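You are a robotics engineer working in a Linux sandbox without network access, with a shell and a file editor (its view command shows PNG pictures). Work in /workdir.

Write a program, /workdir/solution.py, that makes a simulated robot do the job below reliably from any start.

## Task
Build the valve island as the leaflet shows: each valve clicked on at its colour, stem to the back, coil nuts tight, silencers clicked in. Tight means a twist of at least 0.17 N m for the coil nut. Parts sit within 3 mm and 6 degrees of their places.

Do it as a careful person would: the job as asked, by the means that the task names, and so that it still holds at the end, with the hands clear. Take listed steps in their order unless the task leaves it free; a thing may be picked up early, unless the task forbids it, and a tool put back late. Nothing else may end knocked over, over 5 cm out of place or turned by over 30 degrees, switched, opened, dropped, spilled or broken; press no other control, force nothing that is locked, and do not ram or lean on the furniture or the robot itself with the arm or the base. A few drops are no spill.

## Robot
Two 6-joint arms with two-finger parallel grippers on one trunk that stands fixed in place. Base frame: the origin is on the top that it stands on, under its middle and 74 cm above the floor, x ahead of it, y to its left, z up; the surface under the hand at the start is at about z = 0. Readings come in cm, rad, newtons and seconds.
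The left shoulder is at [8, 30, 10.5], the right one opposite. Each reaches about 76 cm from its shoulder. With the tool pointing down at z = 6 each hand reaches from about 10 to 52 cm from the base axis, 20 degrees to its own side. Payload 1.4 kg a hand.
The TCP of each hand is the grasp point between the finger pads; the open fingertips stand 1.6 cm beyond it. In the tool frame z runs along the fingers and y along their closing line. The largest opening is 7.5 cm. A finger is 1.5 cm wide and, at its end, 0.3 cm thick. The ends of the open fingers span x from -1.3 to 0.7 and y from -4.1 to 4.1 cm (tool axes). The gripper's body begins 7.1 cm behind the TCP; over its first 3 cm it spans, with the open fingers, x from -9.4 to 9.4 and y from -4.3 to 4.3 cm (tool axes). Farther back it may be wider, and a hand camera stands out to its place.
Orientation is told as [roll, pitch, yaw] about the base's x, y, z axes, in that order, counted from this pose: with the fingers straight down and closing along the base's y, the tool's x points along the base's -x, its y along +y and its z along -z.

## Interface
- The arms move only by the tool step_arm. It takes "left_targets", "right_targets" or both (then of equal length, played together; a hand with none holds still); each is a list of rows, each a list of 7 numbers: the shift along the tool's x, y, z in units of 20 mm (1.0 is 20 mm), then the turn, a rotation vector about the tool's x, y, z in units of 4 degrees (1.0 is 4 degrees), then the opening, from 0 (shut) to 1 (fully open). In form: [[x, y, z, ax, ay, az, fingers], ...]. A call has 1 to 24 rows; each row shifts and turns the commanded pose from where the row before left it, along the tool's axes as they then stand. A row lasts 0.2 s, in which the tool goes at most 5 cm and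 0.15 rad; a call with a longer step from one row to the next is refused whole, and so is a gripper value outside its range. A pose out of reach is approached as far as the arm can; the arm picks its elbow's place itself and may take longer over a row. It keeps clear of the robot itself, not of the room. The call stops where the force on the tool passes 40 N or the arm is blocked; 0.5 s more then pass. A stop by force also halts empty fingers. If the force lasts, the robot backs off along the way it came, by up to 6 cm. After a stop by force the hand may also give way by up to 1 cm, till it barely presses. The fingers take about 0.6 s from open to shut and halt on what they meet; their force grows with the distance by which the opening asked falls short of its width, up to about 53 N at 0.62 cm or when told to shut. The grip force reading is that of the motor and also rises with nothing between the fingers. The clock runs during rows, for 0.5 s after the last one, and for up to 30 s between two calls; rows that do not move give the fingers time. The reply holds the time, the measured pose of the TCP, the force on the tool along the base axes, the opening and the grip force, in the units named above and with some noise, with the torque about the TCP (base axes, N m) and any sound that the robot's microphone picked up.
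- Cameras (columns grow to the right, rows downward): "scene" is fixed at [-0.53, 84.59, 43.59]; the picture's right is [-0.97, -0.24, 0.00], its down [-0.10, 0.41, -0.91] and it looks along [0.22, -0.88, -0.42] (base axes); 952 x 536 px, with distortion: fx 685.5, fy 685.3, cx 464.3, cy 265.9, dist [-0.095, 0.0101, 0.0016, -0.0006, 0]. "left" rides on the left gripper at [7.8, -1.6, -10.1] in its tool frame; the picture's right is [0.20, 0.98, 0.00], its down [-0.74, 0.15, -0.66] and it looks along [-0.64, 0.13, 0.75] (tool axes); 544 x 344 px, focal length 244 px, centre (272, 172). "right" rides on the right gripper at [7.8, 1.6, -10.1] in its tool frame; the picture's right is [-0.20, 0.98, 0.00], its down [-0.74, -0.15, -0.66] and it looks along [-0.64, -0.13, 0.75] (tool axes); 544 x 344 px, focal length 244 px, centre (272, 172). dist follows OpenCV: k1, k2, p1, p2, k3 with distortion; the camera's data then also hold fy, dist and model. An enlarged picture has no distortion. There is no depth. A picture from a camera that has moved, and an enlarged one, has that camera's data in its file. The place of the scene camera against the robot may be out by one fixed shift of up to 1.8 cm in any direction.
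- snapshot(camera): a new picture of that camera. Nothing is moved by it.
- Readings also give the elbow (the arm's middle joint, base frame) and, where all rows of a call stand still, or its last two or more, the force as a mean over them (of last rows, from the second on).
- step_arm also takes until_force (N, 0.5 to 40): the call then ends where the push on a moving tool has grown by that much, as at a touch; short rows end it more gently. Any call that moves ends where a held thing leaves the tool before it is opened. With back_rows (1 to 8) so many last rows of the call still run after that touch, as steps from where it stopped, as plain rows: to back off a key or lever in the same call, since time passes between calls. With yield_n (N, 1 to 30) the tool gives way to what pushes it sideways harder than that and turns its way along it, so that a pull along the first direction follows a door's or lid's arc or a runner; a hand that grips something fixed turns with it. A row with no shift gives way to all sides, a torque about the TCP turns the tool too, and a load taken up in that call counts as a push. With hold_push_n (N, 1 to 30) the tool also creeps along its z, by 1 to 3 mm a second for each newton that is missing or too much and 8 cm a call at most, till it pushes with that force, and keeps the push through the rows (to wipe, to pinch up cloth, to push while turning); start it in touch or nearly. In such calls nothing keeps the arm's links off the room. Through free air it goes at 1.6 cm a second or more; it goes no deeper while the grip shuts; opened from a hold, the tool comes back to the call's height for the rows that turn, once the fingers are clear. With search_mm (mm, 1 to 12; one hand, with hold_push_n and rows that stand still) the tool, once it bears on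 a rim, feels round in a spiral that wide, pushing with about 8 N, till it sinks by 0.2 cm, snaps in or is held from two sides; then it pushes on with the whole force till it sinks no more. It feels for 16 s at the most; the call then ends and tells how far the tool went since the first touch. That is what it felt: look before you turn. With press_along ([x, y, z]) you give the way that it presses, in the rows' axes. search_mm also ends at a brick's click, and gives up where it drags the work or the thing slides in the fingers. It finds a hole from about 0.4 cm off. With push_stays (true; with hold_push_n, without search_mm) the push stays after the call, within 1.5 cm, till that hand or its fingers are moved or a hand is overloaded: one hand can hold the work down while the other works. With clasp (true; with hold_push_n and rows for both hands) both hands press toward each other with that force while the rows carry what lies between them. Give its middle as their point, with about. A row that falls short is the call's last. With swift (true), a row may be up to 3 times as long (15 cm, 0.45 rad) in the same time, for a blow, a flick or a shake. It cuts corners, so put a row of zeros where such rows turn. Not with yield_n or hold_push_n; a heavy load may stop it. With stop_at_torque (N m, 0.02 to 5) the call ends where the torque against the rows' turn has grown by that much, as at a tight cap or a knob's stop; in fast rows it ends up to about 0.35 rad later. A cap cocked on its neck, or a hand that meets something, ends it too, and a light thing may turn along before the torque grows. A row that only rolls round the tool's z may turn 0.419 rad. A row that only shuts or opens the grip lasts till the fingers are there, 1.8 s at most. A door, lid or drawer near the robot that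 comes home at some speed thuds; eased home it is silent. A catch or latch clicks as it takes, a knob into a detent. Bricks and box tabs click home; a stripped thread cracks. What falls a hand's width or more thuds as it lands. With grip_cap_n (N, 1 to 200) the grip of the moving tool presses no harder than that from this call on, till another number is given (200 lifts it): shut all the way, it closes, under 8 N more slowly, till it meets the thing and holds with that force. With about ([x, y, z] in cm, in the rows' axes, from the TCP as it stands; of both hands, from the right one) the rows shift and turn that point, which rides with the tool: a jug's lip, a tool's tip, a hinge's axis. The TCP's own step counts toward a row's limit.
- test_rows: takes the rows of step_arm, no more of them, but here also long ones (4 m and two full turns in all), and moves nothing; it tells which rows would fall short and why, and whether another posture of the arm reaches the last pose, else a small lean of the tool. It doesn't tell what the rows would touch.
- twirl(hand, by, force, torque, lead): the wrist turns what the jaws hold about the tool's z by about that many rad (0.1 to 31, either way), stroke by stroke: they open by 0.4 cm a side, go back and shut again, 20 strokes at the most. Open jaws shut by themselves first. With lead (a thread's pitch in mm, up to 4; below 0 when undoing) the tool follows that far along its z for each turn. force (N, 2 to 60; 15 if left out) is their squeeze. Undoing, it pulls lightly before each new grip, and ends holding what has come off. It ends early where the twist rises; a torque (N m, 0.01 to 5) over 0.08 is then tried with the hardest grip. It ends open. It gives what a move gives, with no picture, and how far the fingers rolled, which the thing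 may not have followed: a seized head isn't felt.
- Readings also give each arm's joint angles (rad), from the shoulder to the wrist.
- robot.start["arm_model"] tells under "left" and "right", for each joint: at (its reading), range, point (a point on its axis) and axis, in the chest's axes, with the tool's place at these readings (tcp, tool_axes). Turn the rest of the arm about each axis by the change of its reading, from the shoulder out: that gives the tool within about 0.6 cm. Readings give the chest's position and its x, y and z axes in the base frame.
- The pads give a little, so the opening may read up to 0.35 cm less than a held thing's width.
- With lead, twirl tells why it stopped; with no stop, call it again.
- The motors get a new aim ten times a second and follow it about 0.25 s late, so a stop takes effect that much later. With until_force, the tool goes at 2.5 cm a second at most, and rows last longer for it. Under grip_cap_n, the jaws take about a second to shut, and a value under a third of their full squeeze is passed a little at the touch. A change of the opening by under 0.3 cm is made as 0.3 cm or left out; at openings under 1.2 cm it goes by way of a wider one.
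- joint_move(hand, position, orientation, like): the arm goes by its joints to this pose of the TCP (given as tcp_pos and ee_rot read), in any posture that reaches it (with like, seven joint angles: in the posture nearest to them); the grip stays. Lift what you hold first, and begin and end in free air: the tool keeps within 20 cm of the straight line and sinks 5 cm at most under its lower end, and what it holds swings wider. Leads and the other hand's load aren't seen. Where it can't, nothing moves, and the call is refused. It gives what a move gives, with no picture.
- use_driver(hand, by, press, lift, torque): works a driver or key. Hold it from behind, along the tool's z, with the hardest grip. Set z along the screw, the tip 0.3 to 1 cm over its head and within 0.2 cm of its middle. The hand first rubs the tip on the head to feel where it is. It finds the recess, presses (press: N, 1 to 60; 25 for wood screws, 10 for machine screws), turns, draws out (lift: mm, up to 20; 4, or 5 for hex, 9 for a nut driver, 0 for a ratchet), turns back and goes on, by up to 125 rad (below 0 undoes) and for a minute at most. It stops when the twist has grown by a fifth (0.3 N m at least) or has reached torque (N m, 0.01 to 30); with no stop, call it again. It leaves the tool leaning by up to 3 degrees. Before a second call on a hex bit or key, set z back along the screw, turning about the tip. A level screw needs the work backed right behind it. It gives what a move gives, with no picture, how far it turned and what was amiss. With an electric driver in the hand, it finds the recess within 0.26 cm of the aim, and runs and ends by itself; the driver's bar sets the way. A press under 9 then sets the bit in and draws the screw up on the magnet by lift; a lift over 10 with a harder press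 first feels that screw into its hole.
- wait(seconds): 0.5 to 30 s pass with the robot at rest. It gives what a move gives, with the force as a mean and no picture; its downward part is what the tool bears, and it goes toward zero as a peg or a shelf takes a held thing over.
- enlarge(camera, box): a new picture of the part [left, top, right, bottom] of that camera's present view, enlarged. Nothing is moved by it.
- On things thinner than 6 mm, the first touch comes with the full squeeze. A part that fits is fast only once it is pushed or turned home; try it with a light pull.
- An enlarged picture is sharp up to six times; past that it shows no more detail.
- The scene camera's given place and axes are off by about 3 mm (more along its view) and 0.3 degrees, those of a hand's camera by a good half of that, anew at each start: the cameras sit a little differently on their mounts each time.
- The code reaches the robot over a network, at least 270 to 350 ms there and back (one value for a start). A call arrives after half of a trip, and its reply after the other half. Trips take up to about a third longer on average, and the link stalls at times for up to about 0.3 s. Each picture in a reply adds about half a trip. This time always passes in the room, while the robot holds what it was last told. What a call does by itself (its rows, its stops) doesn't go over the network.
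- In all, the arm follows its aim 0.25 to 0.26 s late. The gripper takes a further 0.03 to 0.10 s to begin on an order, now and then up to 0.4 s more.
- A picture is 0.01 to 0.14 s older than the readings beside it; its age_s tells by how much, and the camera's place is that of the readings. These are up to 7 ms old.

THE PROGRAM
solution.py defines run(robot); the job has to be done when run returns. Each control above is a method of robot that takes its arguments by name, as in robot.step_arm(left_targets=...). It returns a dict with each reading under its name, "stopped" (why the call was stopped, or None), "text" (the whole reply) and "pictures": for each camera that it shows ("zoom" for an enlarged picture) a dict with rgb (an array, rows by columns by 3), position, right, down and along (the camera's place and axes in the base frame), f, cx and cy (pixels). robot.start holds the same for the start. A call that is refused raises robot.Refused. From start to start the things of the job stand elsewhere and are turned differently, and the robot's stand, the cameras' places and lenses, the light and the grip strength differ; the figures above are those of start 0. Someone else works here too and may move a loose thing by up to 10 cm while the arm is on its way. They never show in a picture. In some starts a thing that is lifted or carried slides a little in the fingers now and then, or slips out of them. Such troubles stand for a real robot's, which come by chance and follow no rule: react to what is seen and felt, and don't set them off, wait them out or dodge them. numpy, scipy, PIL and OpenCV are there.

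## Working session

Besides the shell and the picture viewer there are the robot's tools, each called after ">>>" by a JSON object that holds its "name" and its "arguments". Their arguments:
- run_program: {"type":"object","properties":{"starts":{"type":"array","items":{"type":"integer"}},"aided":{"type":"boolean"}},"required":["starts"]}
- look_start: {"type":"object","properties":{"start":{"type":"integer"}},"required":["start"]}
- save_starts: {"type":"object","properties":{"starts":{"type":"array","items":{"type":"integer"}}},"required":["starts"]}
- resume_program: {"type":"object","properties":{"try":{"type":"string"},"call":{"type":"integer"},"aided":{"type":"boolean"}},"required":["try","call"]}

Start 0 reads:
time_s: 0.0
left_tcp_pos: [39.72, 29.49, 11.78]
left_ee_rot: [-0.011, 0.014, 0.005]
left_ft_force: [-0.4, -0.9, 0.1]
left_torque: [0.0, -0.01, -0.03]
left_width: 7.5
left_grasp_force: 0.2
left_joint angles: [0.009, 0.442, 0.0, 1.316, 1.398, 1.56, 0.014]
left_elbow: [19.29, 29.92, 34.39]
right_tcp_pos: [30.67, -29.52, 12.5]
right_ee_rot: [0.012, 0.012, -0.005]
right_ft_force: [-0.4, -0.2, 0.4]
right_torque: [-0.01, -0.02, -0.01]
right_width: 7.5
right_grasp_force: 0.0
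right_joint angles: [0.009, 0.082, 0.0, 1.744, 1.33, 1.559, 0.014]
right_elbow: [10.1, -30.01, 36.82]
chest position: [0.01, 0.01, 10.51]
chest axes: [[1.0, 0.0, 0.0], [0.0, 1.0, 0.0], [0.0, 0.0, 1.0]]
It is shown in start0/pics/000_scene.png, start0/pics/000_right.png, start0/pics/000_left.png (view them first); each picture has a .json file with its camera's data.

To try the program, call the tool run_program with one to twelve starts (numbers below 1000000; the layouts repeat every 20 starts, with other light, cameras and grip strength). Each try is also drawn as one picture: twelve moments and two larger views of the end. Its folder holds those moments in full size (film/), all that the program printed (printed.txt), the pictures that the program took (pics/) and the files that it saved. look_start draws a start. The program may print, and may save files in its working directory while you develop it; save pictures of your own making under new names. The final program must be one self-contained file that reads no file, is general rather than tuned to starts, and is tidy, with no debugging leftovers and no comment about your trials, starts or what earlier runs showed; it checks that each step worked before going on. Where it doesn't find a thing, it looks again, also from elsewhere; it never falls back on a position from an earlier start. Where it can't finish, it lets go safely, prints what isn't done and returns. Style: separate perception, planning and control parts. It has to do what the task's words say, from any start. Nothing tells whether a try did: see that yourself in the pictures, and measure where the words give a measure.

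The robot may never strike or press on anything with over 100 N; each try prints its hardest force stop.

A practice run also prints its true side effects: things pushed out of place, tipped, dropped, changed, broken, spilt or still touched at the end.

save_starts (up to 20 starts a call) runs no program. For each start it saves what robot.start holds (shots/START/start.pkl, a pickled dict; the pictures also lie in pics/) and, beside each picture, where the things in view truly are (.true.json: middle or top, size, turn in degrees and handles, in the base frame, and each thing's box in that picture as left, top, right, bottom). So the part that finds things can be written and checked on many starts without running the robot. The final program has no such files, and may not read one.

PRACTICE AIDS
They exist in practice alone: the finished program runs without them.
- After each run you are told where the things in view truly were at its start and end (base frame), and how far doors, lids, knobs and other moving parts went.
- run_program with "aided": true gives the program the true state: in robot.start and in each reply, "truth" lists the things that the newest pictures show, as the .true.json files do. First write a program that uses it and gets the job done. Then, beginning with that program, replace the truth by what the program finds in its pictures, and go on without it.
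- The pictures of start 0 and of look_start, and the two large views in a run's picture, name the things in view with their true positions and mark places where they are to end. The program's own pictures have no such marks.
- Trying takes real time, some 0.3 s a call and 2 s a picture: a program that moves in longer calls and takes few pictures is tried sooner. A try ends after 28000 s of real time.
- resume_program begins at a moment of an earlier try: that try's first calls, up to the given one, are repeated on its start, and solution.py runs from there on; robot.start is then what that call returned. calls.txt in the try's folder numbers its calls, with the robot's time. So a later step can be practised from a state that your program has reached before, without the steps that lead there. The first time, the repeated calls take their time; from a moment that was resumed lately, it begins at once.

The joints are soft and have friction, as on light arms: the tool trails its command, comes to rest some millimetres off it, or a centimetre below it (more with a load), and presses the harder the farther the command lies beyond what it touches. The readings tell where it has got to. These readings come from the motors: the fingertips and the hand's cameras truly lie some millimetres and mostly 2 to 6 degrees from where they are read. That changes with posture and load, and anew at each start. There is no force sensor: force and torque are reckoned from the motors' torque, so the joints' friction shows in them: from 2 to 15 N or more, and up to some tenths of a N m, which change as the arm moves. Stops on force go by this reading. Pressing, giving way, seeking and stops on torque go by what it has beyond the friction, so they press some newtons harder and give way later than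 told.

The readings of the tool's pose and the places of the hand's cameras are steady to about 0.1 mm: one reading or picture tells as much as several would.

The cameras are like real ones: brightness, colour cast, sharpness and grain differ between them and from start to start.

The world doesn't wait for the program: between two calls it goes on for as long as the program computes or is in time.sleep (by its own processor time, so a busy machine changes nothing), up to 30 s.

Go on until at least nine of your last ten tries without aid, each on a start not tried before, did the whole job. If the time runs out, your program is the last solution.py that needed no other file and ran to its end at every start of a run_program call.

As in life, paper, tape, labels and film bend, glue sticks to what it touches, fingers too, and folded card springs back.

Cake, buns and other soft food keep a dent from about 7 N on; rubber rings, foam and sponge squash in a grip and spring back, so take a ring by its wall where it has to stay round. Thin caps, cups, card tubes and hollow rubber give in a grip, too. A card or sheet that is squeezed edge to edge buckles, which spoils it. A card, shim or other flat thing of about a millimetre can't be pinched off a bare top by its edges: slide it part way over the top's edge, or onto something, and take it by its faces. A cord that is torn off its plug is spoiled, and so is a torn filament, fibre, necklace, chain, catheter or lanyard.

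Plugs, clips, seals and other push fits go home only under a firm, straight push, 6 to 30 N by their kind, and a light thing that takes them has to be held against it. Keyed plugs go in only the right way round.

```bash
cd /workdir; ls -laR . | head -50; nproc; free -g; python3 -c "import numpy, scipy, cv2, PIL; print(numpy.__version__, scipy.__version__, cv2.__version__, PIL.__version__)"; for f in start0/pics/*.json; do echo $f; cat $f; echo; done
```

```text
.:
total 16
drwxr-xr-x  4 agent agent 4096 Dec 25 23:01 .
drwxr-xr-x 22 root  root  4096 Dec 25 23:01 ..
drwxr-xr-x  2 agent agent 4096 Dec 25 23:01 pics
drwxr-xr-x  3 agent agent 4096 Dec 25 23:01 start0

./pics:
total 8
drwxr-xr-x 2 agent agent 4096 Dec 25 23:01 .
drwxr-xr-x 4 agent agent 4096 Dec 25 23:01 ..

./start0:
total 12
drwxr-xr-x 3 agent agent 4096 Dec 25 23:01 .
drwxr-xr-x 4 agent agent 4096 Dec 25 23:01 ..
drwxr-xr-x 2 agent agent 4096 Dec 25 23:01 pics

./start0/pics:
total 1236
drwxr-xr-x 2 agent agent   4096 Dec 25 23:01 .
drwxr-xr-x 3 agent agent   4096 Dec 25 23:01 ..
-rw-r--r-- 1 agent agent    195 Jan  1  1970 000_left.json
-rw-r--r-- 1 agent agent 308000 Jan  1  1970 000_left.png
-rw-r--r-- 1 agent agent    196 Jan  1  1970 000_right.json
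-rw-r--r-- 1 agent agent 269953 Jan  1  1970 000_right.png
-rw-r--r-- 1 agent agent    273 Jan  1  1970 000_scene.json
-rw-r--r-- 1 agent agent 662634 Jan  1  1970 000_scene.png
2
               total        used        free      shared  buff/cache   available
Mem:               3           0           3           0           0           3
Swap:              0           0           0
2.3.5 1.16.1 4.12.0 12.3.0
start0/pics/000_left.json
{"position": [32.06, 27.85, 22.03], "right": [-0.2087, 0.978, -0.0075], "down": [0.7471, 0.1643, 0.6441], "along": [0.6312, 0.1288, -0.7648], "f": 244.5, "cx": 272.0, "cy": 172.0, "age_s": 0.022}
start0/pics/000_right.json
{"position": [23.0, -28.04, 22.71], "right": [0.2069, 0.9783, 0.0096], "down": [0.7467, -0.1643, 0.6446], "along": [0.6322, -0.1263, -0.7644], "f": 244.5, "cx": 272.0, "cy": 172.0, "age_s": 0.027}
start0/pics/000_scene.json
{"position": [-0.53, 84.59, 43.59], "right": [-0.9706, -0.2406, 0.0], "down": [-0.1004, 0.405, -0.9088], "along": [0.2187, -0.8821, -0.4172], "f": 685.5, "cx": 464.3, "cy": 265.9, "fy": 685.3, "dist": [-0.095, 0.0101, 0.0016, -0.0006, 0], "model": "radial", "age_s": 0.013}
```

View /workdir/start0/pics/000_scene.png

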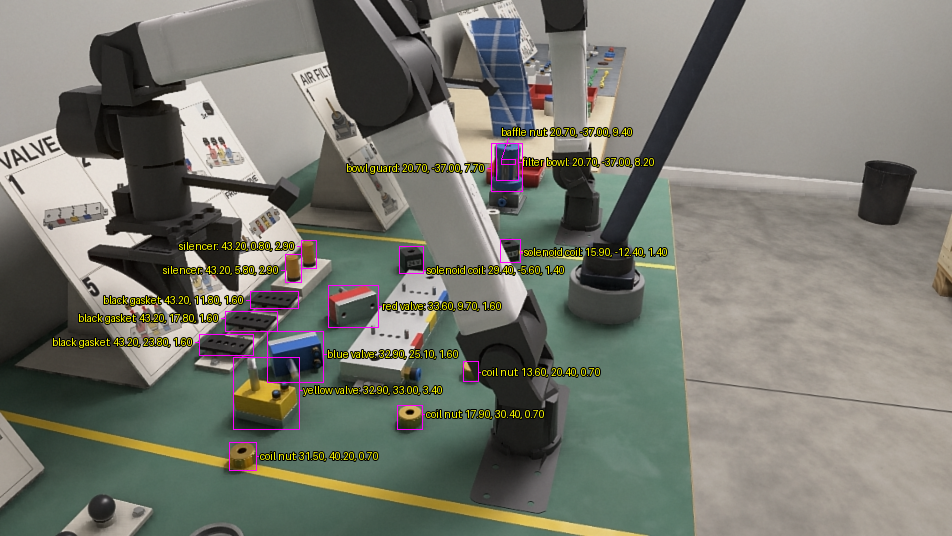

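View /workdir/start0/pics/000_left.png

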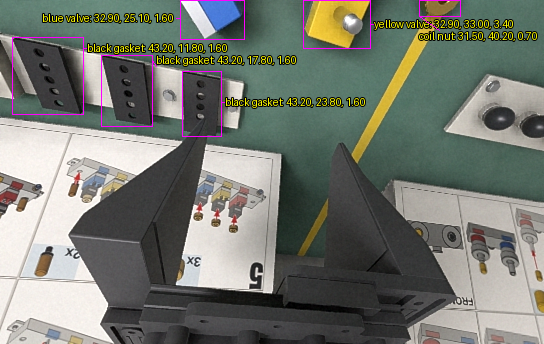

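View /workdir/start0/pics/000_right.png

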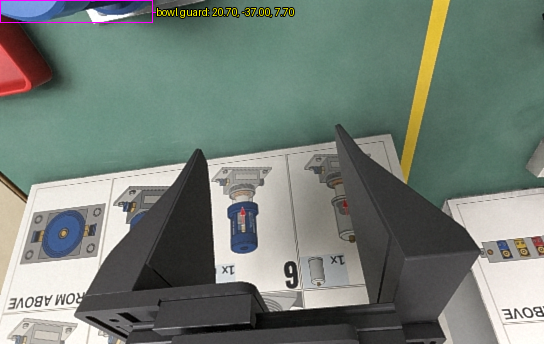

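>>> {"name": "save_starts", "arguments": {"starts": [0,1,2,3,4,5,6,7,8,9,10,11,12,13,14,15,16,17,18,19]}}

```text
shots/0: start.pkl, pics/000_scene.true.json, pics/000_right.true.json, pics/000_left.true.json
shots/1: start.pkl, pics/000_scene.true.json, pics/000_right.true.json, pics/000_left.true.json
shots/2: start.pkl, pics/000_scene.true.json, pics/000_right.true.json, pics/000_left.true.json
shots/3: start.pkl, pics/000_scene.true.json, pics/000_right.true.json, pics/000_left.true.json
shots/4: start.pkl, pics/000_scene.true.json, pics/000_right.true.json, pics/000_left.true.json
shots/5: start.pkl, pics/000_scene.true.json, pics/000_right.true.json, pics/000_left.true.json
shots/6: start.pkl, pics/000_scene.true.json, pics/000_right.true.json, pics/000_left.true.json
shots/7: start.pkl, pics/000_scene.true.json, pics/000_right.true.json, pics/000_left.true.json
shots/8: start.pkl, pics/000_scene.true.json, pics/000_right.true.json, pics/000_left.true.json
shots/9: start.pkl, pics/000_scene.true.json, pics/000_right.true.json, pics/000_left.true.json
shots/10: start.pkl, pics/000_scene.true.json, pics/000_right.true.json, pics/000_left.true.json
shots/11: start.pkl, pics/000_scene.true.json, pics/000_right.true.json, pics/000_left.true.json
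shots/12: start.pkl, pics/000_scene.true.json, pics/000_right.true.json, pics/000_left.true.json
shots/13: start.pkl, pics/000_scene.true.json, pics/000_right.true.json, pics/000_left.true.json
shots/14: start.pkl, pics/000_scene.true.json, pics/000_right.true.json, pics/000_left.true.json
shots/15: start.pkl, pics/000_scene.true.json, pics/000_right.true.json, pics/000_left.true.json
shots/16: start.pkl, pics/000_scene.true.json, pics/000_right.true.json, pics/000_left.true.json
shots/17: start.pkl, pics/000_scene.true.json, pics/000_right.true.json, pics/000_left.true.json
shots/18: start.pkl, pics/000_scene.true.json, pics/000_right.true.json, pics/000_left.true.json
shots/19: start.pkl, pics/000_scene.true.json, pics/000_right.true.json, pics/000_left.true.json
```

>>> {"name": "look_start", "arguments": {"start": 1}}

```text
time_s: 0.0
left_tcp_pos: [39.75, 29.4, 11.5]
left_ee_rot: [-0.012, 0.014, 0.005]
left_ft_force: [0.6, 0.0, -0.5]
left_torque: [0.01, -0.02, -0.02]
left_width: 7.51
left_grasp_force: 0.1
left_joint angles: [0.01, 0.442, 0.0, 1.326, 1.388, 1.559, 0.014]
left_elbow: [19.3, 29.91, 34.4]
right_tcp_pos: [30.6, -29.45, 12.59]
right_ee_rot: [0.012, 0.012, -0.004]
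right_ft_force: [-0.1, 0.0, -1.6]
right_torque: [0.01, -0.03, -0.01]
right_width: 7.51
right_grasp_force: 0.0
right_joint angles: [0.01, 0.079, 0.0, 1.744, 1.332, 1.557, 0.014]
right_elbow: [10.12, -30.0, 36.79]
chest position: [-0.02, 0.0, 10.49]
chest axes: [[1.0, 0.0, 0.0], [0.0, 1.0, 0.0], [0.0, 0.0, 1.0]]
pictures: runs/002_start1/pics/000_scene.png, runs/002_start1/pics/000_right.png, runs/002_start1/pics/000_left.png
```

```bash
cd /workdir; ls shots/0 shots/0/pics; cat shots/0/pics/000_scene.true.json; echo; python3 -c "
import pickle
d=pickle.load(open('shots/0/start.pkl','rb'))
for k,v in d.items():
    if k=='pictures':
        for c,p in v.items(): print(c,{a:(b.shape if a=='rgb' else b) for a,b in p.items()})
    else: print(k,':',v)
"
```

```text
shots/0:
pics
start.pkl

shots/0/pics:
000_left.json
000_left.png
000_left.true.json
000_right.json
000_right.png
000_right.true.json
000_scene.json
000_scene.png
000_scene.true.json
{"time_s": 0.0, "things": [{"name": "black gasket", "centre": [43.2, 23.8, 1.6], "size": [3.0, 5.6, 0.4], "yaw": -90.0, "tilt": 0, "foot_top_z": [1.4, 1.8], "box": [199, 334, 253, 355]}, {"name": "solenoid coil", "centre": [15.9, -12.4, 1.4], "size": [2.8, 2.8, 2.8], "yaw": -139.0, "tilt": 0, "foot_top_z": [0.0, 2.8], "box": [500, 239, 520, 262]}, {"name": "black gasket", "centre": [43.2, 17.8, 1.6], "size": [3.0, 5.6, 0.4], "yaw": -90.0, "tilt": 0, "foot_top_z": [1.4, 1.8], "box": [225, 311, 277, 331]}, {"name": "black gasket", "centre": [43.2, 11.8, 1.6], "size": [3.0, 5.6, 0.4], "yaw": -90.0, "tilt": 0, "foot_top_z": [1.4, 1.8], "box": [250, 291, 298, 308]}, {"name": "solenoid coil", "centre": [29.4, -5.6, 1.4], "size": [2.8, 2.8, 2.8], "yaw": -143.0, "tilt": 0, "foot_top_z": [0.0, 2.8], "box": [399, 246, 423, 273]}, {"name": "red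 valve", "centre": [33.6, 9.7, 1.6], "size": [3.2, 5.6, 6.7], "yaw": -39.0, "tilt": 90, "foot_top_z": [0.0, 3.2], "box": [328, 285, 378, 327]}, {"name": "coil nut", "centre": [17.9, 30.4, 0.7], "size": [2.4, 2.4, 1.3], "yaw": 109.0, "tilt": 0, "foot_top_z": [0.0, 1.3], "box": [397, 405, 422, 429]}, {"name": "yellow valve", "centre": [32.9, 33.0, 3.4], "size": [3.2, 5.6, 6.7], "yaw": -93.0, "tilt": 0, "foot_top_z": [0.0, 6.7], "box": [233, 357, 299, 429]}, {"name": "coil nut", "centre": [13.6, 20.4, 0.7], "size": [2.4, 2.4, 1.3], "yaw": -145.0, "tilt": 0, "foot_top_z": [0.0, 1.3], "box": [463, 361, 478, 381]}, {"name": "blue valve", "centre": [32.9, 25.1, 1.6], "size": [3.2, 5.6, 6.7], "yaw": 129.0, "tilt": 90, "foot_top_z": [0.0, 3.2], "box": [267, 331, 323, 382]}, {"name": "coil nut", "centre": [31.5, 40.2, 0.7], "size": [2.4, 2.4, 1.3], "yaw": -71.0, "tilt": 0, "foot_top_z": [0.0, 1.3], "box": [229, 442, 256, 470]}, {"name": "silencer", "centre": [43.2, 5.8, 2.9], "size": [1.9, 1.9, 5.0], "yaw": -90.0, "tilt": 0, "foot_top_z": [0.4, 5.4], "box": [285, 254, 301, 282]}, {"name": "silencer", "centre": [43.2, 0.8, 2.9], "size": [1.9, 1.9, 5.0], "yaw": -90.0, "tilt": 0, "foot_top_z": [0.4, 5.4], "box": [301, 240, 316, 268]}, {"name": "baffle nut", "centre": [20.7, -37.0, 9.4], "size": [3.0, 3.0, 1.6], "yaw": -90.0, "tilt": 0, "foot_top_z": [8.6, 10.2], "box": [501, 159, 515, 164]}, {"name": "filter bowl", "centre": [20.7, -37.0, 8.2], "size": [4.4, 4.4, 7.6], "yaw": -90.0, "tilt": 0, "foot_top_z": [4.4, 12.0], "box": [496, 143, 518, 180]}, {"name": "bowl guard", "centre": [20.7, -37.0, 7.7], "size": [5.8, 5.8, 7.8], "yaw": -90.0, "tilt": 0, "foot_top_z": [3.8, 11.6], "box": [491, 143, 522, 191]}]}
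stopped : None
text : time_s: 0.0
left_tcp_pos: [39.72, 29.49, 11.78]
left_ee_rot: [-0.011, 0.014, 0.005]
left_ft_force: [-0.4, -0.9, 0.1]
left_torque: [0.0, -0.01, -0.03]
left_width: 7.5
left_grasp_force: 0.2
left_joint angles: [0.009, 0.442, 0.0, 1.316, 1.398, 1.56, 0.014]
left_elbow: [19.29, 29.92, 34.39]
right_tcp_pos: [30.67, -29.52, 12.5]
right_ee_rot: [0.012, 0.012, -0.005]
right_ft_force: [-0.4, -0.2, 0.4]
right_torque: [-0.01, -0.02, -0.01]
right_width: 7.5
right_grasp_force: 0.0
right_joint angles: [0.009, 0.082, 0.0, 1.744, 1.33, 1.559, 0.014]
right_elbow: [10.1, -30.01, 36.82]
chest position: [0.01, 0.01, 10.51]
chest axes: [[1.0, 0.0, 0.0], [0.0, 1.0, 0.0], [0.0, 0.0, 1.0]]
time_s : 0.0
left_tcp_pos : [39.72, 29.49, 11.78]
left_ee_rot : [-0.011, 0.014, 0.005]
left_ft_force : [-0.4, -0.9, 0.1]
left_torque : [0.0, -0.01, -0.03]
left_width : 7.5
left_grasp_force : 0.2
left_joint angles : [0.009, 0.442, 0.0, 1.316, 1.398, 1.56, 0.014]
left_elbow : [19.29, 29.92, 34.39]
right_tcp_pos : [30.67, -29.52, 12.5]
right_ee_rot : [0.012, 0.012, -0.005]
right_ft_force : [-0.4, -0.2, 0.4]
right_torque : [-0.01, -0.02, -0.01]
right_width : 7.5
right_grasp_force : 0.0
right_joint angles : [0.009, 0.082, 0.0, 1.744, 1.33, 1.559, 0.014]
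right_elbow : [10.1, -30.01, 36.82]
chest position : [0.01, 0.01, 10.51]
chest axes : [[1.0, 0.0, 0.0], [0.0, 1.0, 0.0], [0.0, 0.0, 1.0]]
scene {'position': array([-0.53, 84.59, 43.59]), 'right': array([-0.9706, -0.2406,  0.    ]), 'down': array([-0.1004,  0.405 , -0.9088]), 'along': array([ 0.2187, -0.8821, -0.4172]), 'f': 685.5, 'cx': 464.3, 'cy': 265.9, 'fy': 685.3, 'dist': array([-0.095 ,  0.0101,  0.0016, -0.0006,  0.    ]), 'model': 'radial', 'age_s': 0.013, 'rgb': (536, 952, 3)}
right {'position': array([ 23.  , -28.04,  22.71]), 'right': array([0.2069, 0.9783, 0.0096]), 'down': array([ 0.7467, -0.1643,  0.6446]), 'along': array([ 0.6322, -0.1263, -0.7644]), 'f': 244.5, 'cx': 272.0, 'cy': 172.0, 'age_s': 0.027, 'rgb': (344, 544, 3)}
left {'position': array([32.06, 27.85, 22.03]), 'right': array([-0.2087,  0.978 , -0.0075]), 'down': array([0.7471, 0.1643, 0.6441]), 'along': array([ 0.6312,  0.1288, -0.7648]), 'f': 244.5, 'cx': 272.0, 'cy': 172.0, 'age_s': 0.022, 'rgb': (344, 544, 3)}
arm_model : {'left': {'at': [0.00838, 0.44104, 0.0, 1.3165, 1.39783, 1.5598, 0.01361], 'range': [[-2.58309, 3.01942], [-1.53589, 2.05949], [0.0, 0.0], [0.03491, 3.05433], [-1.53589, 1.53589], [0.03491, 3.10669], [-2.05949, 2.05949]], 'point': [[6.0, 30.0, -4.09], [8.0, 29.98, 0.0], [8.0, 29.98, 0.0], [19.27, 29.89, 23.88], [44.45, 29.68, 25.23], [48.3, 29.65, 17.77], [44.3, 29.64, 14.3]], 'axis': [[0.0, 0.0, -1.0], [0.0083, 1.0, 0.0], [0.0, 0.0, 0.0], [0.0083, 1.0, 0.0], [0.0083, 1.0, 0.0], [0.9999, -0.0083, -0.0137], [0.0138, 0.0109, 0.9998]], 'slides': [False, False, False, False, False, False, False], 'tcp': [39.72, 29.48, 1.26], 'tool_axes': [[-0.9999, -0.0052, 0.0138], [-0.0053, 0.9999, -0.0108], [-0.0138, -0.0109, -0.9998]]}, 'right': {'at': [0.0089, 0.08133, 0.0, 1.74358, 1.32942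, 1.55823, 0.01361], 'range': [[-2.58309, 3.01942], [-1.53589, 2.05949], [0.0, 0.0], [0.03491, 3.05433], [-1.53589, 1.53589], [0.03491, 3.10669], [-2.05949, 2.05949]], 'point': [[6.0, -30.0, -4.09], [8.0, -29.98, 0.0], [8.0, -29.98, 0.0], [10.15, -29.96, 26.32], [35.37, -29.74, 25.96], [39.22, -29.7, 18.51], [35.23, -29.7, 15.04]], 'axis': [[0.0, 0.0, 1.0], [-0.0089, 1.0, 0.0], [0.0, 0.0, 0.0], [-0.0089, 1.0, 0.0], [-0.0089, 1.0, 0.0], [-0.9999, -0.0089, 0.0127], [-0.0128, 0.0125, -0.9998]], 'slides': [False, False, False, False, False, False, False], 'tcp': [30.66, -29.51, 1.99], 'tool_axes': [[-0.9999, 0.0046, 0.0129], [0.0048, 0.9999, 0.0124], [-0.0128, 0.0125, -0.9998]]}}
```

View /workdir/runs/002_start1/pics/000_scene.png

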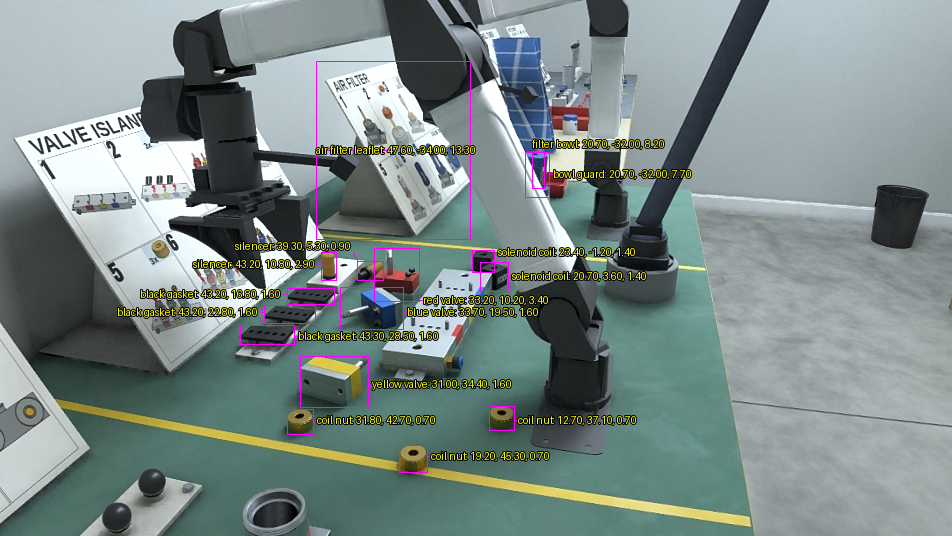

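```bash
cd /workdir; python3 -c "
import json
for s in range(20):
    seen={}
    for c in ['scene','left','right']:
        for t in json.load(open(f'shots/{s}/pics/000_{c}.true.json'))['things']:
            seen[(t['name'],tuple(t['centre']))]=t
    print('--- start',s)
    for k in sorted(seen):
        t=seen[k]
        print('  ',t['name'],t['centre'],t['size'],t['yaw'],t['tilt'], {a:b for a,b in t.items() if a not in ('name','centre','size','yaw','tilt','box','foot_top_z')} or '')
" > layouts.txt; grep -v -E 'baffle|bowl' layouts.txt | head -330
```

```text
--- start 0
   black gasket [43.2, 11.8, 1.6] [3.0, 5.6, 0.4] -90.0 0 
   black gasket [43.2, 17.8, 1.6] [3.0, 5.6, 0.4] -90.0 0 
   black gasket [43.2, 23.8, 1.6] [3.0, 5.6, 0.4] -90.0 0 
   blue valve [32.9, 25.1, 1.6] [3.2, 5.6, 6.7] 129.0 90 
   coil nut [13.6, 20.4, 0.7] [2.4, 2.4, 1.3] -145.0 0 
   coil nut [17.9, 30.4, 0.7] [2.4, 2.4, 1.3] 109.0 0 
   coil nut [31.5, 40.2, 0.7] [2.4, 2.4, 1.3] -71.0 0 
   red valve [33.6, 9.7, 1.6] [3.2, 5.6, 6.7] -39.0 90 
   silencer [43.2, 0.8, 2.9] [1.9, 1.9, 5.0] -90.0 0 
   silencer [43.2, 5.8, 2.9] [1.9, 1.9, 5.0] -90.0 0 
   solenoid coil [15.9, -12.4, 1.4] [2.8, 2.8, 2.8] -139.0 0 
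   solenoid coil [29.4, -5.6, 1.4] [2.8, 2.8, 2.8] -143.0 0 
   yellow valve [32.9, 33.0, 3.4] [3.2, 5.6, 6.7] -93.0 0 
--- start 1
   air filter leaflet [47.6, -34.0, 13.3] [42.0, 19.3, 26.5] -90.0 0 
   black gasket [43.2, 16.8, 1.6] [3.0, 5.6, 0.4] -90.0 0 
   black gasket [43.2, 22.8, 1.6] [3.0, 5.6, 0.4] -90.0 0 
   black gasket [43.3, 28.5, 1.6] [3.0, 5.6, 0.4] -88.0 0 
   blue valve [33.7, 19.5, 1.6] [3.2, 5.6, 6.7] 50.0 90 
   coil nut [12.7, 37.1, 0.7] [2.4, 2.4, 1.3] -101.0 0 
   coil nut [19.2, 45.3, 0.7] [2.4, 2.4, 1.3] 67.0 0 
   coil nut [31.8, 42.7, 0.7] [2.4, 2.4, 1.3] 66.0 0 
   red valve [33.2, 10.2, 3.4] [3.2, 5.6, 6.7] -89.0 0 
   silencer [39.3, 5.3, 0.9] [1.9, 1.9, 5.0] -106.0 91 
   silencer [43.2, 10.8, 2.9] [1.9, 1.9, 5.0] -90.0 0 
   solenoid coil [20.7, 3.6, 1.4] [2.8, 2.8, 2.8] -113.0 0 
   solenoid coil [23.4, -1.2, 1.4] [2.8, 2.8, 2.8] -88.0 0 
   yellow valve [31.0, 34.4, 1.6] [3.2, 5.6, 6.7] -100.0 90 
--- start 2
   air filter leaflet [52.6, -39.0, 13.3] [42.0, 19.3, 26.5] -90.0 0 
   black gasket [48.2, 11.8, 1.6] [3.0, 5.6, 0.4] -90.0 0 
   black gasket [48.2, 17.8, 1.6] [3.0, 5.6, 0.4] -90.0 0 
   black gasket [48.2, 23.8, 1.6] [3.0, 5.6, 0.4] -90.0 0 
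   blue valve [41.6, 19.6, 1.6] [3.2, 5.6, 6.7] 62.0 90 
   coil nut [19.6, 20.4, 0.7] [2.4, 2.4, 1.3] 33.0 0 
   coil nut [28.5, 31.4, 0.7] [2.4, 2.4, 1.3] -95.0 0 
   coil nut [32.7, 36.0, 0.7] [2.4, 2.4, 1.3] -151.0 0 
   red valve [37.6, 11.9, 3.4] [3.2, 5.6, 6.7] -87.0 0 
   silencer [37.6, 3.4, 0.9] [1.9, 1.9, 5.0] -90.0 91 
   silencer [43.8, 1.6, 0.9] [1.9, 1.9, 5.0] -120.0 91 
   solenoid coil [25.2, -6.9, 1.4] [2.8, 2.8, 2.8] -29.0 0 
   solenoid coil [35.1, -9.3, 1.4] [2.8, 2.8, 2.8] 121.0 0 
   solenoid coil [36.9, -2.4, 1.4] [2.8, 2.8, 2.8] -87.0 0 
   yellow valve [39.2, 26.3, 3.4] [3.2, 5.6, 6.7] -90.0 0 
--- start 3
   black gasket [43.2, 7.8, 1.6] [3.0, 5.6, 0.4] -90.0 0 
   black gasket [43.2, 13.8, 1.6] [3.0, 5.6, 0.4] -90.0 0 
   blue valve [31.8, 9.1, 3.4] [3.2, 5.6, 6.7] -91.0 0 
   coil nut [23.8, 23.6, 0.7] [2.4, 2.4, 1.3] 18.0 0 
   coil nut [37.9, 24.1, 0.7] [2.4, 2.4, 1.3] -161.0 0 
   new element [20.7, -34.0, 1.7] [2.5, 2.5, 3.4] -90.0 0 
   red valve [33.2, 0.8, 1.6] [3.2, 5.6, 6.7] -166.0 90 
   silencer [43.2, -4.2, 2.9] [1.9, 1.9, 5.0] -90.0 0 
   silencer [44.2, -15.5, 0.9] [1.9, 1.9, 5.0] -2.0 91 
   solenoid coil [10.4, -14.3, 1.4] [2.8, 2.8, 2.8] -166.0 0 
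   solenoid coil [35.5, -11.8, 1.4] [2.8, 2.8, 2.8] 154.0 0 
   solenoid coil [40.0, -21.1, 1.4] [2.8, 2.8, 2.8] 147.0 0 
   valve ball [38.7, 41.0, 2.1] [2.2, 2.2, 2.2] -90.0 0 
   valve ball [38.7, 45.4, 2.1] [2.2, 2.2, 2.2] -90.0 0 
   yellow valve [33.7, 16.6, 1.6] [3.2, 5.6, 6.7] -175.0 90 
--- start 4
   black gasket [48.2, -3.2, 1.6] [3.0, 5.6, 0.4] -90.0 0 
   black gasket [48.2, 2.8, 1.6] [3.0, 5.6, 0.4] -90.0 0 
   black gasket [48.2, 8.8, 1.6] [3.0, 5.6, 0.4] -90.0 0 
   blue valve [38.9, 4.5, 3.4] [3.2, 5.6, 6.7] -88.0 0 
   coil nut [28.4, 18.7, 0.7] [2.4, 2.4, 1.3] -129.0 0 
   coil nut [34.0, 13.5, 0.7] [2.4, 2.4, 1.3] -25.0 0 
   coil nut [43.9, 28.0, 0.7] [2.4, 2.4, 1.3] 165.0 0 
   red valve [38.4, -4.1, 1.6] [3.2, 5.6, 6.7] -153.0 90 
   silencer [48.2, -9.2, 2.9] [1.9, 1.9, 5.0] -90.0 0 
   silencer [49.1, -22.2, 0.9] [1.9, 1.9, 5.0] 90.0 91 
   solenoid coil [20.8, -19.3, 1.4] [2.8, 2.8, 2.8] -161.0 0 
   solenoid coil [32.8, -20.3, 1.4] [2.8, 2.8, 2.8] 30.0 0 
   solenoid coil [42.1, -26.4, 1.4] [2.8, 2.8, 2.8] 125.0 0 
   valve ball [43.7, 36.0, 2.1] [2.2, 2.2, 2.2] -90.0 0 
   valve ball [43.7, 40.4, 2.1] [2.2, 2.2, 2.2] -90.0 0 
   yellow valve [40.3, 11.3, 3.4] [3.2, 5.6, 6.7] -63.0 0 
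--- start 5
   black gasket [43.2, -8.2, 1.6] [3.0, 5.6, 0.4] -90.0 0 
   black gasket [43.2, -2.2, 1.6] [3.0, 5.6, 0.4] -90.0 0 
   black gasket [43.2, 3.8, 1.6] [3.0, 5.6, 0.4] -90.0 0 
   blue valve [33.4, 3.1, 1.6] [3.2, 5.6, 6.7] -151.0 90 
   coil nut [2.9, 16.5, 0.7] [2.4, 2.4, 1.3] -3.0 0 
   coil nut [37.6, 24.3, 0.7] [2.4, 2.4, 1.3] -37.0 0 
   coil nut [43.0, 13.0, 0.7] [2.4, 2.4, 1.3] 48.0 0 
   red valve [35.9, -10.7, 3.4] [3.2, 5.6, 6.7] -89.0 0 
   silencer [43.2, -14.2, 2.9] [1.9, 1.9, 5.0] -90.0 0 
   silencer [46.9, -17.7, 0.9] [1.9, 1.9, 5.0] 81.0 91 
   solenoid coil [11.1, -9.7, 1.4] [2.8, 2.8, 2.8] -176.0 0 
   solenoid coil [31.7, -27.1, 1.4] [2.8, 2.8, 2.8] 38.0 0 
   solenoid coil [32.7, -5.0, 1.4] [2.8, 2.8, 2.8] -157.0 0 
   valve ball [38.7, 31.0, 2.1] [2.2, 2.2, 2.2] -90.0 0 
   valve ball [38.7, 35.4, 2.1] [2.2, 2.2, 2.2] -90.0 0 
   yellow valve [23.9, 14.5, 1.6] [3.2, 5.6, 6.7] -2.0 90 
--- start 6
   black gasket [48.2, -3.2, 1.6] [3.0, 5.6, 0.4] -90.0 0 
   black gasket [48.2, 2.8, 1.6] [3.0, 5.6, 0.4] -90.0 0 
   black gasket [48.2, 8.8, 1.6] [3.0, 5.6, 0.4] -90.0 0 
   blue valve [40.8, 4.1, 3.4] [3.2, 5.6, 6.7] -100.0 0 
   coil nut [13.3, 12.0, 0.7] [2.4, 2.4, 1.3] -121.0 0 
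   coil nut [21.8, 19.5, 0.7] [2.4, 2.4, 1.3] 11.0 0 
   coil nut [41.0, 26.6, 0.7] [2.4, 2.4, 1.3] -20.0 0 
   red valve [39.7, -6.3, 1.6] [3.2, 5.6, 6.7] -64.0 90 
   silencer [44.1, -19.0, 0.9] [1.9, 1.9, 5.0] -86.0 91 
   silencer [50.3, -19.1, 0.9] [1.9, 1.9, 5.0] -39.0 91 
   solenoid coil [20.2, -25.5, 1.4] [2.8, 2.8, 2.8] -59.0 0 
   solenoid coil [31.3, -20.5, 1.4] [2.8, 2.8, 2.8] -105.0 0 
   solenoid coil [38.4, -18.9, 1.4] [2.8, 2.8, 2.8] -68.0 0 
   valve ball [43.7, 36.0, 2.1] [2.2, 2.2, 2.2] -90.0 0 
   valve ball [43.7, 40.4, 2.1] [2.2, 2.2, 2.2] -90.0 0 
   yellow valve [39.0, 13.9, 1.6] [3.2, 5.6, 6.7] -8.0 90 
--- start 7
   black gasket [48.2, -3.2, 1.6] [3.0, 5.6, 0.4] -90.0 0 
   black gasket [48.2, 2.8, 1.6] [3.0, 5.6, 0.4] -90.0 0 
   black gasket [48.3, 8.4, 1.6] [3.0, 5.6, 0.4] -91.0 0 
   blue valve [37.9, -0.9, 1.6] [3.2, 5.6, 6.7] 166.0 90 
   coil nut [23.0, 15.9, 0.7] [2.4, 2.4, 1.3] 156.0 0 
   coil nut [30.0, 18.3, 0.7] [2.4, 2.4, 1.3] -36.0 0 
   coil nut [35.3, 20.2, 0.7] [2.4, 2.4, 1.3] -52.0 0 
   red valve [38.5, -8.4, 3.4] [3.2, 5.6, 6.7] -86.0 0 
   silencer [36.5, -23.8, 0.9] [1.9, 1.9, 5.0] -10.0 91 
   silencer [42.2, -10.8, 0.9] [1.9, 1.9, 5.0] 178.0 91 
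   solenoid coil [16.4, -15.6, 1.4] [2.8, 2.8, 2.8] 117.0 0 
   solenoid coil [27.3, -24.2, 1.4] [2.8, 2.8, 2.8] -92.0 0 
   solenoid coil [37.8, -15.8, 1.4] [2.8, 2.8, 2.8] 174.0 0 
   valve ball [43.7, 36.0, 2.1] [2.2, 2.2, 2.2] -90.0 0 
   valve ball [43.7, 40.4, 2.1] [2.2, 2.2, 2.2] -90.0 0 
   yellow valve [40.2, 8.0, 1.6] [3.2, 5.6, 6.7] -103.0 90 
--- start 8
   air filter leaflet [52.6, -44.0, 13.3] [42.0, 19.3, 26.5] -90.0 0 
   black gasket [48.2, 6.8, 1.6] [3.0, 5.6, 0.4] -90.0 0 
   black gasket [48.2, 12.8, 1.6] [3.0, 5.6, 0.4] -90.0 0 
   black gasket [48.2, 18.8, 1.6] [3.0, 5.6, 0.4] -90.0 0 
   blue valve [39.2, 13.3, 3.4] [3.2, 5.6, 6.7] -90.0 0 
   coil nut [22.0, 26.0, 0.7] [2.4, 2.4, 1.3] -169.0 0 
   coil nut [32.4, 28.7, 0.7] [2.4, 2.4, 1.3] 59.0 0 
   coil nut [41.4, 31.2, 0.7] [2.4, 2.4, 1.3] 124.0 0 
   new element [25.7, -29.0, 1.7] [2.5, 2.5, 3.4] -90.0 0 
   red valve [38.9, 7.3, 3.4] [3.2, 5.6, 6.7] -117.0 0 
   silencer [42.9, -11.7, 0.9] [1.9, 1.9, 5.0] 179.0 91 
   silencer [43.9, -0.1, 0.9] [1.9, 1.9, 5.0] 70.0 91 
   solenoid coil [11.5, -7.1, 1.4] [2.8, 2.8, 2.8] -133.0 0 
   solenoid coil [32.4, -15.2, 1.4] [2.8, 2.8, 2.8] -72.0 0 
   solenoid coil [36.1, -7.3, 1.4] [2.8, 2.8, 2.8] -72.0 0 
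   yellow valve [38.1, 18.9, 1.6] [3.2, 5.6, 6.7] -178.0 90 
--- start 9
   black gasket [48.2, -3.2, 1.6] [3.0, 5.6, 0.4] -90.0 0 
   black gasket [48.2, 2.8, 1.6] [3.0, 5.6, 0.4] -90.0 0 
   black gasket [48.2, 8.8, 1.6] [3.0, 5.6, 0.4] -90.0 0 
   blue valve [41.5, 3.9, 1.6] [3.2, 5.6, 6.7] -55.0 90 
   coil nut [15.4, 16.1, 0.7] [2.4, 2.4, 1.3] -77.0 0 
   coil nut [24.3, 23.6, 0.7] [2.4, 2.4, 1.3] -73.0 0 
   coil nut [40.1, 27.5, 0.7] [2.4, 2.4, 1.3] -48.0 0 
   red valve [40.6, -5.2, 1.6] [3.2, 5.6, 6.7] 167.0 90 
   silencer [43.5, -14.8, 0.9] [1.9, 1.9, 5.0] -130.0 91 
   silencer [48.2, -9.2, 2.9] [1.9, 1.9, 5.0] -90.0 0 
   solenoid coil [10.6, -13.2, 1.4] [2.8, 2.8, 2.8] 176.0 0 
   solenoid coil [23.2, -22.2, 1.4] [2.8, 2.8, 2.8] -114.0 0 
   solenoid coil [28.8, -21.6, 1.4] [2.8, 2.8, 2.8] -100.0 0 
   valve ball [43.7, 36.0, 2.1] [2.2, 2.2, 2.2] -90.0 0 
   valve ball [43.7, 40.4, 2.1] [2.2, 2.2, 2.2] -90.0 0 
   yellow valve [38.4, 13.8, 1.6] [3.2, 5.6, 6.7] 97.0 90 
--- start 10
   black gasket [43.2, 6.8, 1.6] [3.0, 5.6, 0.4] -90.0 0 
   black gasket [43.2, 12.8, 1.6] [3.0, 5.6, 0.4] -90.0 0 
   black gasket [43.2, 18.8, 1.6] [3.0, 5.6, 0.4] -90.0 0 
   blue valve [34.2, 15.8, 3.4] [3.2, 5.6, 6.7] -81.0 0 
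   coil nut [17.2, 10.6, 0.7] [2.4, 2.4, 1.3] 7.0 0 
   coil nut [34.6, 29.4, 0.7] [2.4, 2.4, 1.3] 117.0 0 
   coil nut [36.5, 22.5, 0.7] [2.4, 2.4, 1.3] -172.0 0 
   new element [20.7, -29.0, 1.7] [2.5, 2.5, 3.4] -90.0 0 
   red valve [33.1, 7.1, 1.6] [3.2, 5.6, 6.7] 32.0 90 
   silencer [37.6, -14.6, 0.9] [1.9, 1.9, 5.0] -110.0 91 
   silencer [43.2, 0.8, 2.9] [1.9, 1.9, 5.0] -90.0 0 
   solenoid coil [11.4, -9.3, 1.4] [2.8, 2.8, 2.8] -30.0 0 
   solenoid coil [30.1, -11.6, 1.4] [2.8, 2.8, 2.8] 71.0 0 
   solenoid coil [36.2, -5.1, 1.4] [2.8, 2.8, 2.8] 145.0 0 
   yellow valve [26.0, 27.3, 3.4] [3.2, 5.6, 6.7] -64.0 0 
--- start 11
   black gasket [38.2, -3.2, 1.6] [3.0, 5.6, 0.4] -90.0 0 
   black gasket [38.2, 2.8, 1.6] [3.0, 5.6, 0.4] -90.0 0 
   black gasket [38.2, 8.8, 1.6] [3.0, 5.6, 0.4] -90.0 0 
   blue valve [28.9, 1.6, 3.4] [3.2, 5.6, 6.7] -73.0 0 
   coil nut [12.2, 9.9, 0.7] [2.4, 2.4, 1.3] 90.0 0 
   coil nut [22.9, 15.1, 0.7] [2.4, 2.4, 1.3] 178.0 0 
   coil nut [27.4, 22.1, 0.7] [2.4, 2.4, 1.3] 48.0 0 
   red gasket [33.7, 45.4, 1.6] [3.6, 3.6, 0.4] -90.0 0 
   red valve [30.3, -6.4, 1.6] [3.2, 5.6, 6.7] 97.0 90 
   silencer [33.0, -18.7, 0.9] [1.9, 1.9, 5.0] 6.0 91 
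   silencer [41.8, -8.0, 0.9] [1.9, 1.9, 5.0] -79.0 91 
   solenoid coil [5.7, -14.1, 1.4] [2.8, 2.8, 2.8] 161.0 0 
   solenoid coil [36.7, -24.1, 1.4] [2.8, 2.8, 2.8] 107.0 0 
   valve ball [33.7, 36.0, 2.1] [2.2, 2.2, 2.2] -90.0 0 
   valve ball [33.7, 40.4, 2.1] [2.2, 2.2, 2.2] -90.0 0 
   yellow valve [29.7, 10.4, 1.6] [3.2, 5.6, 6.7] 100.0 90 
--- start 12
   black gasket [48.2, 2.8, 1.6] [3.0, 5.6, 0.4] -90.0 0 
   black gasket [48.2, 8.8, 1.6] [3.0, 5.6, 0.4] -90.0 0 
   black gasket [48.3, -3.1, 1.6] [3.0, 5.6, 0.4] -92.0 0 
   blue valve [38.3, 2.3, 1.6] [3.2, 5.6, 6.7] 50.0 90 
   coil nut [13.4, 23.1, 0.7] [2.4, 2.4, 1.3] -106.0 0 
   coil nut [35.7, 21.0, 0.7] [2.4, 2.4, 1.3] -80.0 0 
   coil nut [45.3, 18.5, 0.7] [2.4, 2.4, 1.3] -14.0 0 
   red valve [37.2, -7.8, 1.6] [3.2, 5.6, 6.7] -144.0 90 
   silencer [48.2, -14.2, 2.9] [1.9, 1.9, 5.0] -90.0 0 
   silencer [48.2, -9.2, 2.9] [1.9, 1.9, 5.0] -90.0 0 
   solenoid coil [13.7, -13.8, 1.4] [2.8, 2.8, 2.8] 102.0 0 
   solenoid coil [31.9, -21.5, 1.4] [2.8, 2.8, 2.8] -108.0 0 
   solenoid coil [38.4, -16.2, 1.4] [2.8, 2.8, 2.8] -39.0 0 
   valve ball [43.7, 36.0, 2.1] [2.2, 2.2, 2.2] -90.0 0 
   valve ball [43.7, 40.4, 2.1] [2.2, 2.2, 2.2] -90.0 0 
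   yellow valve [34.5, 13.2, 3.4] [3.2, 5.6, 6.7] -71.0 0 
--- start 13
   black gasket [48.2, -3.2, 1.6] [3.0, 5.6, 0.4] -90.0 0 
   black gasket [48.2, 2.8, 1.6] [3.0, 5.6, 0.4] -90.0 0 
   black gasket [48.2, 8.8, 1.6] [3.0, 5.6, 0.4] -90.0 0 
   blue valve [38.9, 5.3, 1.6] [3.2, 5.6, 6.7] -105.0 90 
   coil nut [22.1, 18.5, 0.7] [2.4, 2.4, 1.3] -160.0 0 
   coil nut [23.3, 10.6, 0.7] [2.4, 2.4, 1.3] -27.0 0 
   coil nut [46.4, 20.8, 0.7] [2.4, 2.4, 1.3] 136.0 0 
   red valve [35.3, -9.6, 1.6] [3.2, 5.6, 6.7] 118.0 90 
   silencer [48.2, -14.2, 2.9] [1.9, 1.9, 5.0] -90.0 0 
   silencer [51.9, -12.0, 0.9] [1.9, 1.9, 5.0] -92.0 91 
   solenoid coil [26.2, -20.2, 1.4] [2.8, 2.8, 2.8] 73.0 0 
   solenoid coil [34.4, -20.9, 1.4] [2.8, 2.8, 2.8] -83.0 0 
   solenoid coil [42.7, -18.8, 1.4] [2.8, 2.8, 2.8] 166.0 0 
   valve ball [43.7, 36.0, 2.1] [2.2, 2.2, 2.2] -90.0 0 
   valve ball [43.7, 40.4, 2.1] [2.2, 2.2, 2.2] -90.0 0 
   yellow valve [40.0, 14.6, 3.4] [3.2, 5.6, 6.7] -113.0 0 
--- start 14
   air filter leaflet [52.6, -39.0, 13.3] [42.0, 19.3, 26.5] -90.0 0 
   black gasket [48.2, 11.8, 1.6] [3.0, 5.6, 0.4] -90.0 0 
   black gasket [48.2, 23.8, 1.6] [3.0, 5.6, 0.4] -90.0 0 
   black gasket [48.4, 17.7, 1.6] [3.0, 5.6, 0.4] -90.0 0 
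   blue valve [37.8, 17.7, 1.6] [3.2, 5.6, 6.7] 173.0 90 
   coil nut [11.8, 20.6, 0.7] [2.4, 2.4, 1.3] -138.0 0 
   coil nut [20.7, 34.6, 0.7] [2.4, 2.4, 1.3] 166.0 0 
   coil nut [46.8, 36.0, 0.7] [2.4, 2.4, 1.3] -121.0 0 
   red valve [41.1, 7.4, 1.6] [3.2, 5.6, 6.7] -59.0 90 
   silencer [43.4, 1.3, 0.9] [1.9, 1.9, 5.0] 55.0 91 
   silencer [48.2, 5.8, 2.9] [1.9, 1.9, 5.0] -90.0 0 
   solenoid coil [12.9, 2.0, 1.4] [2.8, 2.8, 2.8] -112.0 0 
   solenoid coil [33.2, -3.0, 1.4] [2.8, 2.8, 2.8] -118.0 0 
   solenoid coil [38.9, -7.8, 1.4] [2.8, 2.8, 2.8] 59.0 0 
   yellow valve [32.5, 32.0, 3.4] [3.2, 5.6, 6.7] -72.0 0 
--- start 15
   air filter leaflet [52.6, -44.0, 13.3] [42.0, 19.3, 26.5] -90.0 0 
   black gasket [48.2, 6.8, 1.6] [3.0, 5.6, 0.4] -90.0 0 
   black gasket [48.2, 12.8, 1.6] [3.0, 5.6, 0.4] -90.0 0 
   black gasket [48.2, 18.8, 1.6] [3.0, 5.6, 0.4] -90.0 0 
   blue valve [37.4, 15.9, 1.6] [3.2, 5.6, 6.7] -85.0 90 
   coil nut [25.6, 36.6, 0.7] [2.4, 2.4, 1.3] 89.0 0 
   coil nut [30.9, 31.2, 0.7] [2.4, 2.4, 1.3] 59.0 0 
   coil nut [51.8, 36.3, 0.7] [2.4, 2.4, 1.3] -156.0 0 
   red valve [37.8, 4.7, 3.4] [3.2, 5.6, 6.7] -89.0 0 
   silencer [48.2, -4.2, 2.9] [1.9, 1.9, 5.0] -90.0 0 
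   silencer [48.2, 0.8, 2.9] [1.9, 1.9, 5.0] -90.0 0 
   solenoid coil [22.9, -7.1, 1.4] [2.8, 2.8, 2.8] 79.0 0 
   solenoid coil [37.1, -0.4, 1.4] [2.8, 2.8, 2.8] 12.0 0 
   solenoid coil [42.6, -4.2, 1.4] [2.8, 2.8, 2.8] 165.0 0 
   valve ball [43.7, 46.0, 2.1] [2.2, 2.2, 2.2] -90.0 0 
   yellow valve [40.8, 25.9, 3.4] [3.2, 5.6, 6.7] -103.0 0 
--- start 16
   air filter leaflet [52.6, -44.0, 13.3] [42.0, 19.3, 26.5] -90.0 0 
   black gasket [48.2, 6.8, 1.6] [3.0, 5.6, 0.4] -90.0 0 
   black gasket [48.2, 12.8, 1.6] [3.0, 5.6, 0.4] -90.0 0 
   black gasket [48.2, 18.8, 1.6] [3.0, 5.6, 0.4] -90.0 0 
   blue valve [39.8, 13.5, 3.4] [3.2, 5.6, 6.7] -89.0 0 
   coil nut [22.2, 19.2, 0.7] [2.4, 2.4, 1.3] -92.0 0 
   coil nut [27.4, 27.4, 0.7] [2.4, 2.4, 1.3] 75.0 0 
   coil nut [39.4, 25.2, 0.7] [2.4, 2.4, 1.3] 80.0 0 
   new element [25.7, -29.0, 1.7] [2.5, 2.5, 3.4] -90.0 0 
   red valve [37.4, 7.0, 1.6] [3.2, 5.6, 6.7] 33.0 90 
   silencer [50.2, -11.4, 0.9] [1.9, 1.9, 5.0] 47.0 91 
   silencer [54.0, 2.8, 0.9] [1.9, 1.9, 5.0] 4.0 91 
   solenoid coil [18.1, -9.2, 1.4] [2.8, 2.8, 2.8] -173.0 0 
   solenoid coil [31.2, -10.6, 1.4] [2.8, 2.8, 2.8] 11.0 0 
   solenoid coil [40.3, -1.2, 1.4] [2.8, 2.8, 2.8] -23.0 0 
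   yellow valve [37.5, 20.4, 3.4] [3.2, 5.6, 6.7] -84.0 0 
--- start 17
   black gasket [43.2, 7.8, 1.6] [3.0, 5.6, 0.4] -90.0 0 
   black gasket [43.2, 13.8, 1.6] [3.0, 5.6, 0.4] -90.0 0 
   blue valve [30.8, 13.5, 3.4] [3.2, 5.6, 6.7] -92.0 0 
   coil nut [18.3, 10.4, 0.7] [2.4, 2.4, 1.3] 52.0 0 
   coil nut [23.5, 26.3, 0.7] [2.4, 2.4, 1.3] -124.0 0 
   new element [20.7, -34.0, 1.7] [2.5, 2.5, 3.4] -90.0 0 
   red valve [32.2, 0.9, 1.6] [3.2, 5.6, 6.7] 121.0 90 
   silencer [38.8, -6.4, 0.9] [1.9, 1.9, 5.0] -111.0 91 
   silencer [42.2, -13.4, 0.9] [1.9, 1.9, 5.0] -115.0 91 
   solenoid coil [23.6, -19.1, 1.4] [2.8, 2.8, 2.8] 31.0 0 
   solenoid coil [29.6, -25.4, 1.4] [2.8, 2.8, 2.8] 66.0 0 
   solenoid coil [30.2, -19.6, 1.4] [2.8, 2.8, 2.8] 27.0 0 
   valve ball [38.7, 41.0, 2.1] [2.2, 2.2, 2.2] -90.0 0 
   valve ball [38.7, 45.4, 2.1] [2.2, 2.2, 2.2] -90.0 0 
   yellow valve [33.3, 20.7, 1.6] [3.2, 5.6, 6.7] 28.0 90 
--- start 18
   black gasket [43.2, 6.8, 1.6] [3.0, 5.6, 0.4] -90.0 0 
   black gasket [43.2, 12.8, 1.6] [3.0, 5.6, 0.4] -90.0 0 
   black gasket [43.2, 18.8, 1.6] [3.0, 5.6, 0.4] -90.0 0 
   blue valve [33.8, 13.1, 1.6] [3.2, 5.6, 6.7] -173.0 90 
   coil nut [14.6, 26.8, 0.7] [2.4, 2.4, 1.3] -61.0 0 
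   coil nut [25.9, 34.0, 0.7] [2.4, 2.4, 1.3] 172.0 0 
   coil nut [39.2, 32.3, 0.7] [2.4, 2.4, 1.3] -136.0 0 
   new element [20.7, -29.0, 1.7] [2.5, 2.5, 3.4] -90.0 0 
   red valve [32.0, 3.6, 1.6] [3.2, 5.6, 6.7] 58.0 90 
   silencer [29.6, -16.7, 0.9] [1.9, 1.9, 5.0] -66.0 91 
   silencer [43.2, 0.8, 2.9] [1.9, 1.9, 5.0] -90.0 0 
   solenoid coil [21.7, -9.0, 1.4] [2.8, 2.8, 2.8] 164.0 0 
   solenoid coil [22.6, -14.9, 1.4] [2.8, 2.8, 2.8] -174.0 0 
   solenoid coil [29.1, -9.8, 1.4] [2.8, 2.8, 2.8] -65.0 0 
   yellow valve [32.9, 23.0, 1.6] [3.2, 5.6, 6.7] 1.0 90 
--- start 19
   black gasket [48.2, -3.2, 1.6] [3.0, 5.6, 0.4] -90.0 0 
   black gasket [48.2, 2.8, 1.6] [3.0, 5.6, 0.4] -90.0 0 
   black gasket [48.2, 8.8, 1.6] [3.0, 5.6, 0.4] -90.0 0 
   blue valve [39.6, 5.1, 3.4] [3.2, 5.6, 6.7] -72.0 0 
   coil nut [38.5, 19.1, 0.7] [2.4, 2.4, 1.3] 86.0 0 
   coil nut [44.7, 25.6, 0.7] [2.4, 2.4, 1.3] 164.0 0 
   red gasket [43.7, 45.4, 1.6] [3.6, 3.6, 0.4] -90.0 0 
   red valve [37.6, -3.2, 1.6] [3.2, 5.6, 6.7] -77.0 90 
   silencer [43.5, -11.2, 0.9] [1.9, 1.9, 5.0] -133.0 91 
   silencer [48.2, -14.2, 2.9] [1.9, 1.9, 5.0] -90.0 0 
   solenoid coil [35.8, -22.7, 1.4] [2.8, 2.8, 2.8] -105.0 0 
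   solenoid coil [35.8, -14.8, 1.4] [2.8, 2.8, 2.8] 89.0 0 
   valve ball [43.7, 36.0, 2.1] [2.2, 2.2, 2.2] -90.0 0 
   valve ball [43.7, 40.4, 2.1] [2.2, 2.2, 2.2] -90.0 0 
   valve head body [29.9, 45.0, 3.3] [14.8, 6.8, 6.6] -90.0 0 
   yellow valve [31.3, 18.5, 1.6] [3.2, 5.6, 6.7] -120.0 90 
```

```bash
cd /workdir; mkdir -p v; python3 -c "
import cv2,numpy as np
for k in range(2):
    ims=[]
    for s in range(k*10,k*10+10):
        im=cv2.imread(f'shots/{s}/pics/000_scene.png')[130:536,0:700].copy()
        cv2.putText(im,str(s),(640,30),0,1,(0,0,255),2)
        ims.append(im)
    ims+= [np.zeros_like(ims[0])]*2
    cv2.imwrite(f'v/m{k}.png',np.vstack([np.hstack(ims[i*3:i*3+3]) for i in range(4)]))
"
```

```text
(no output)
```

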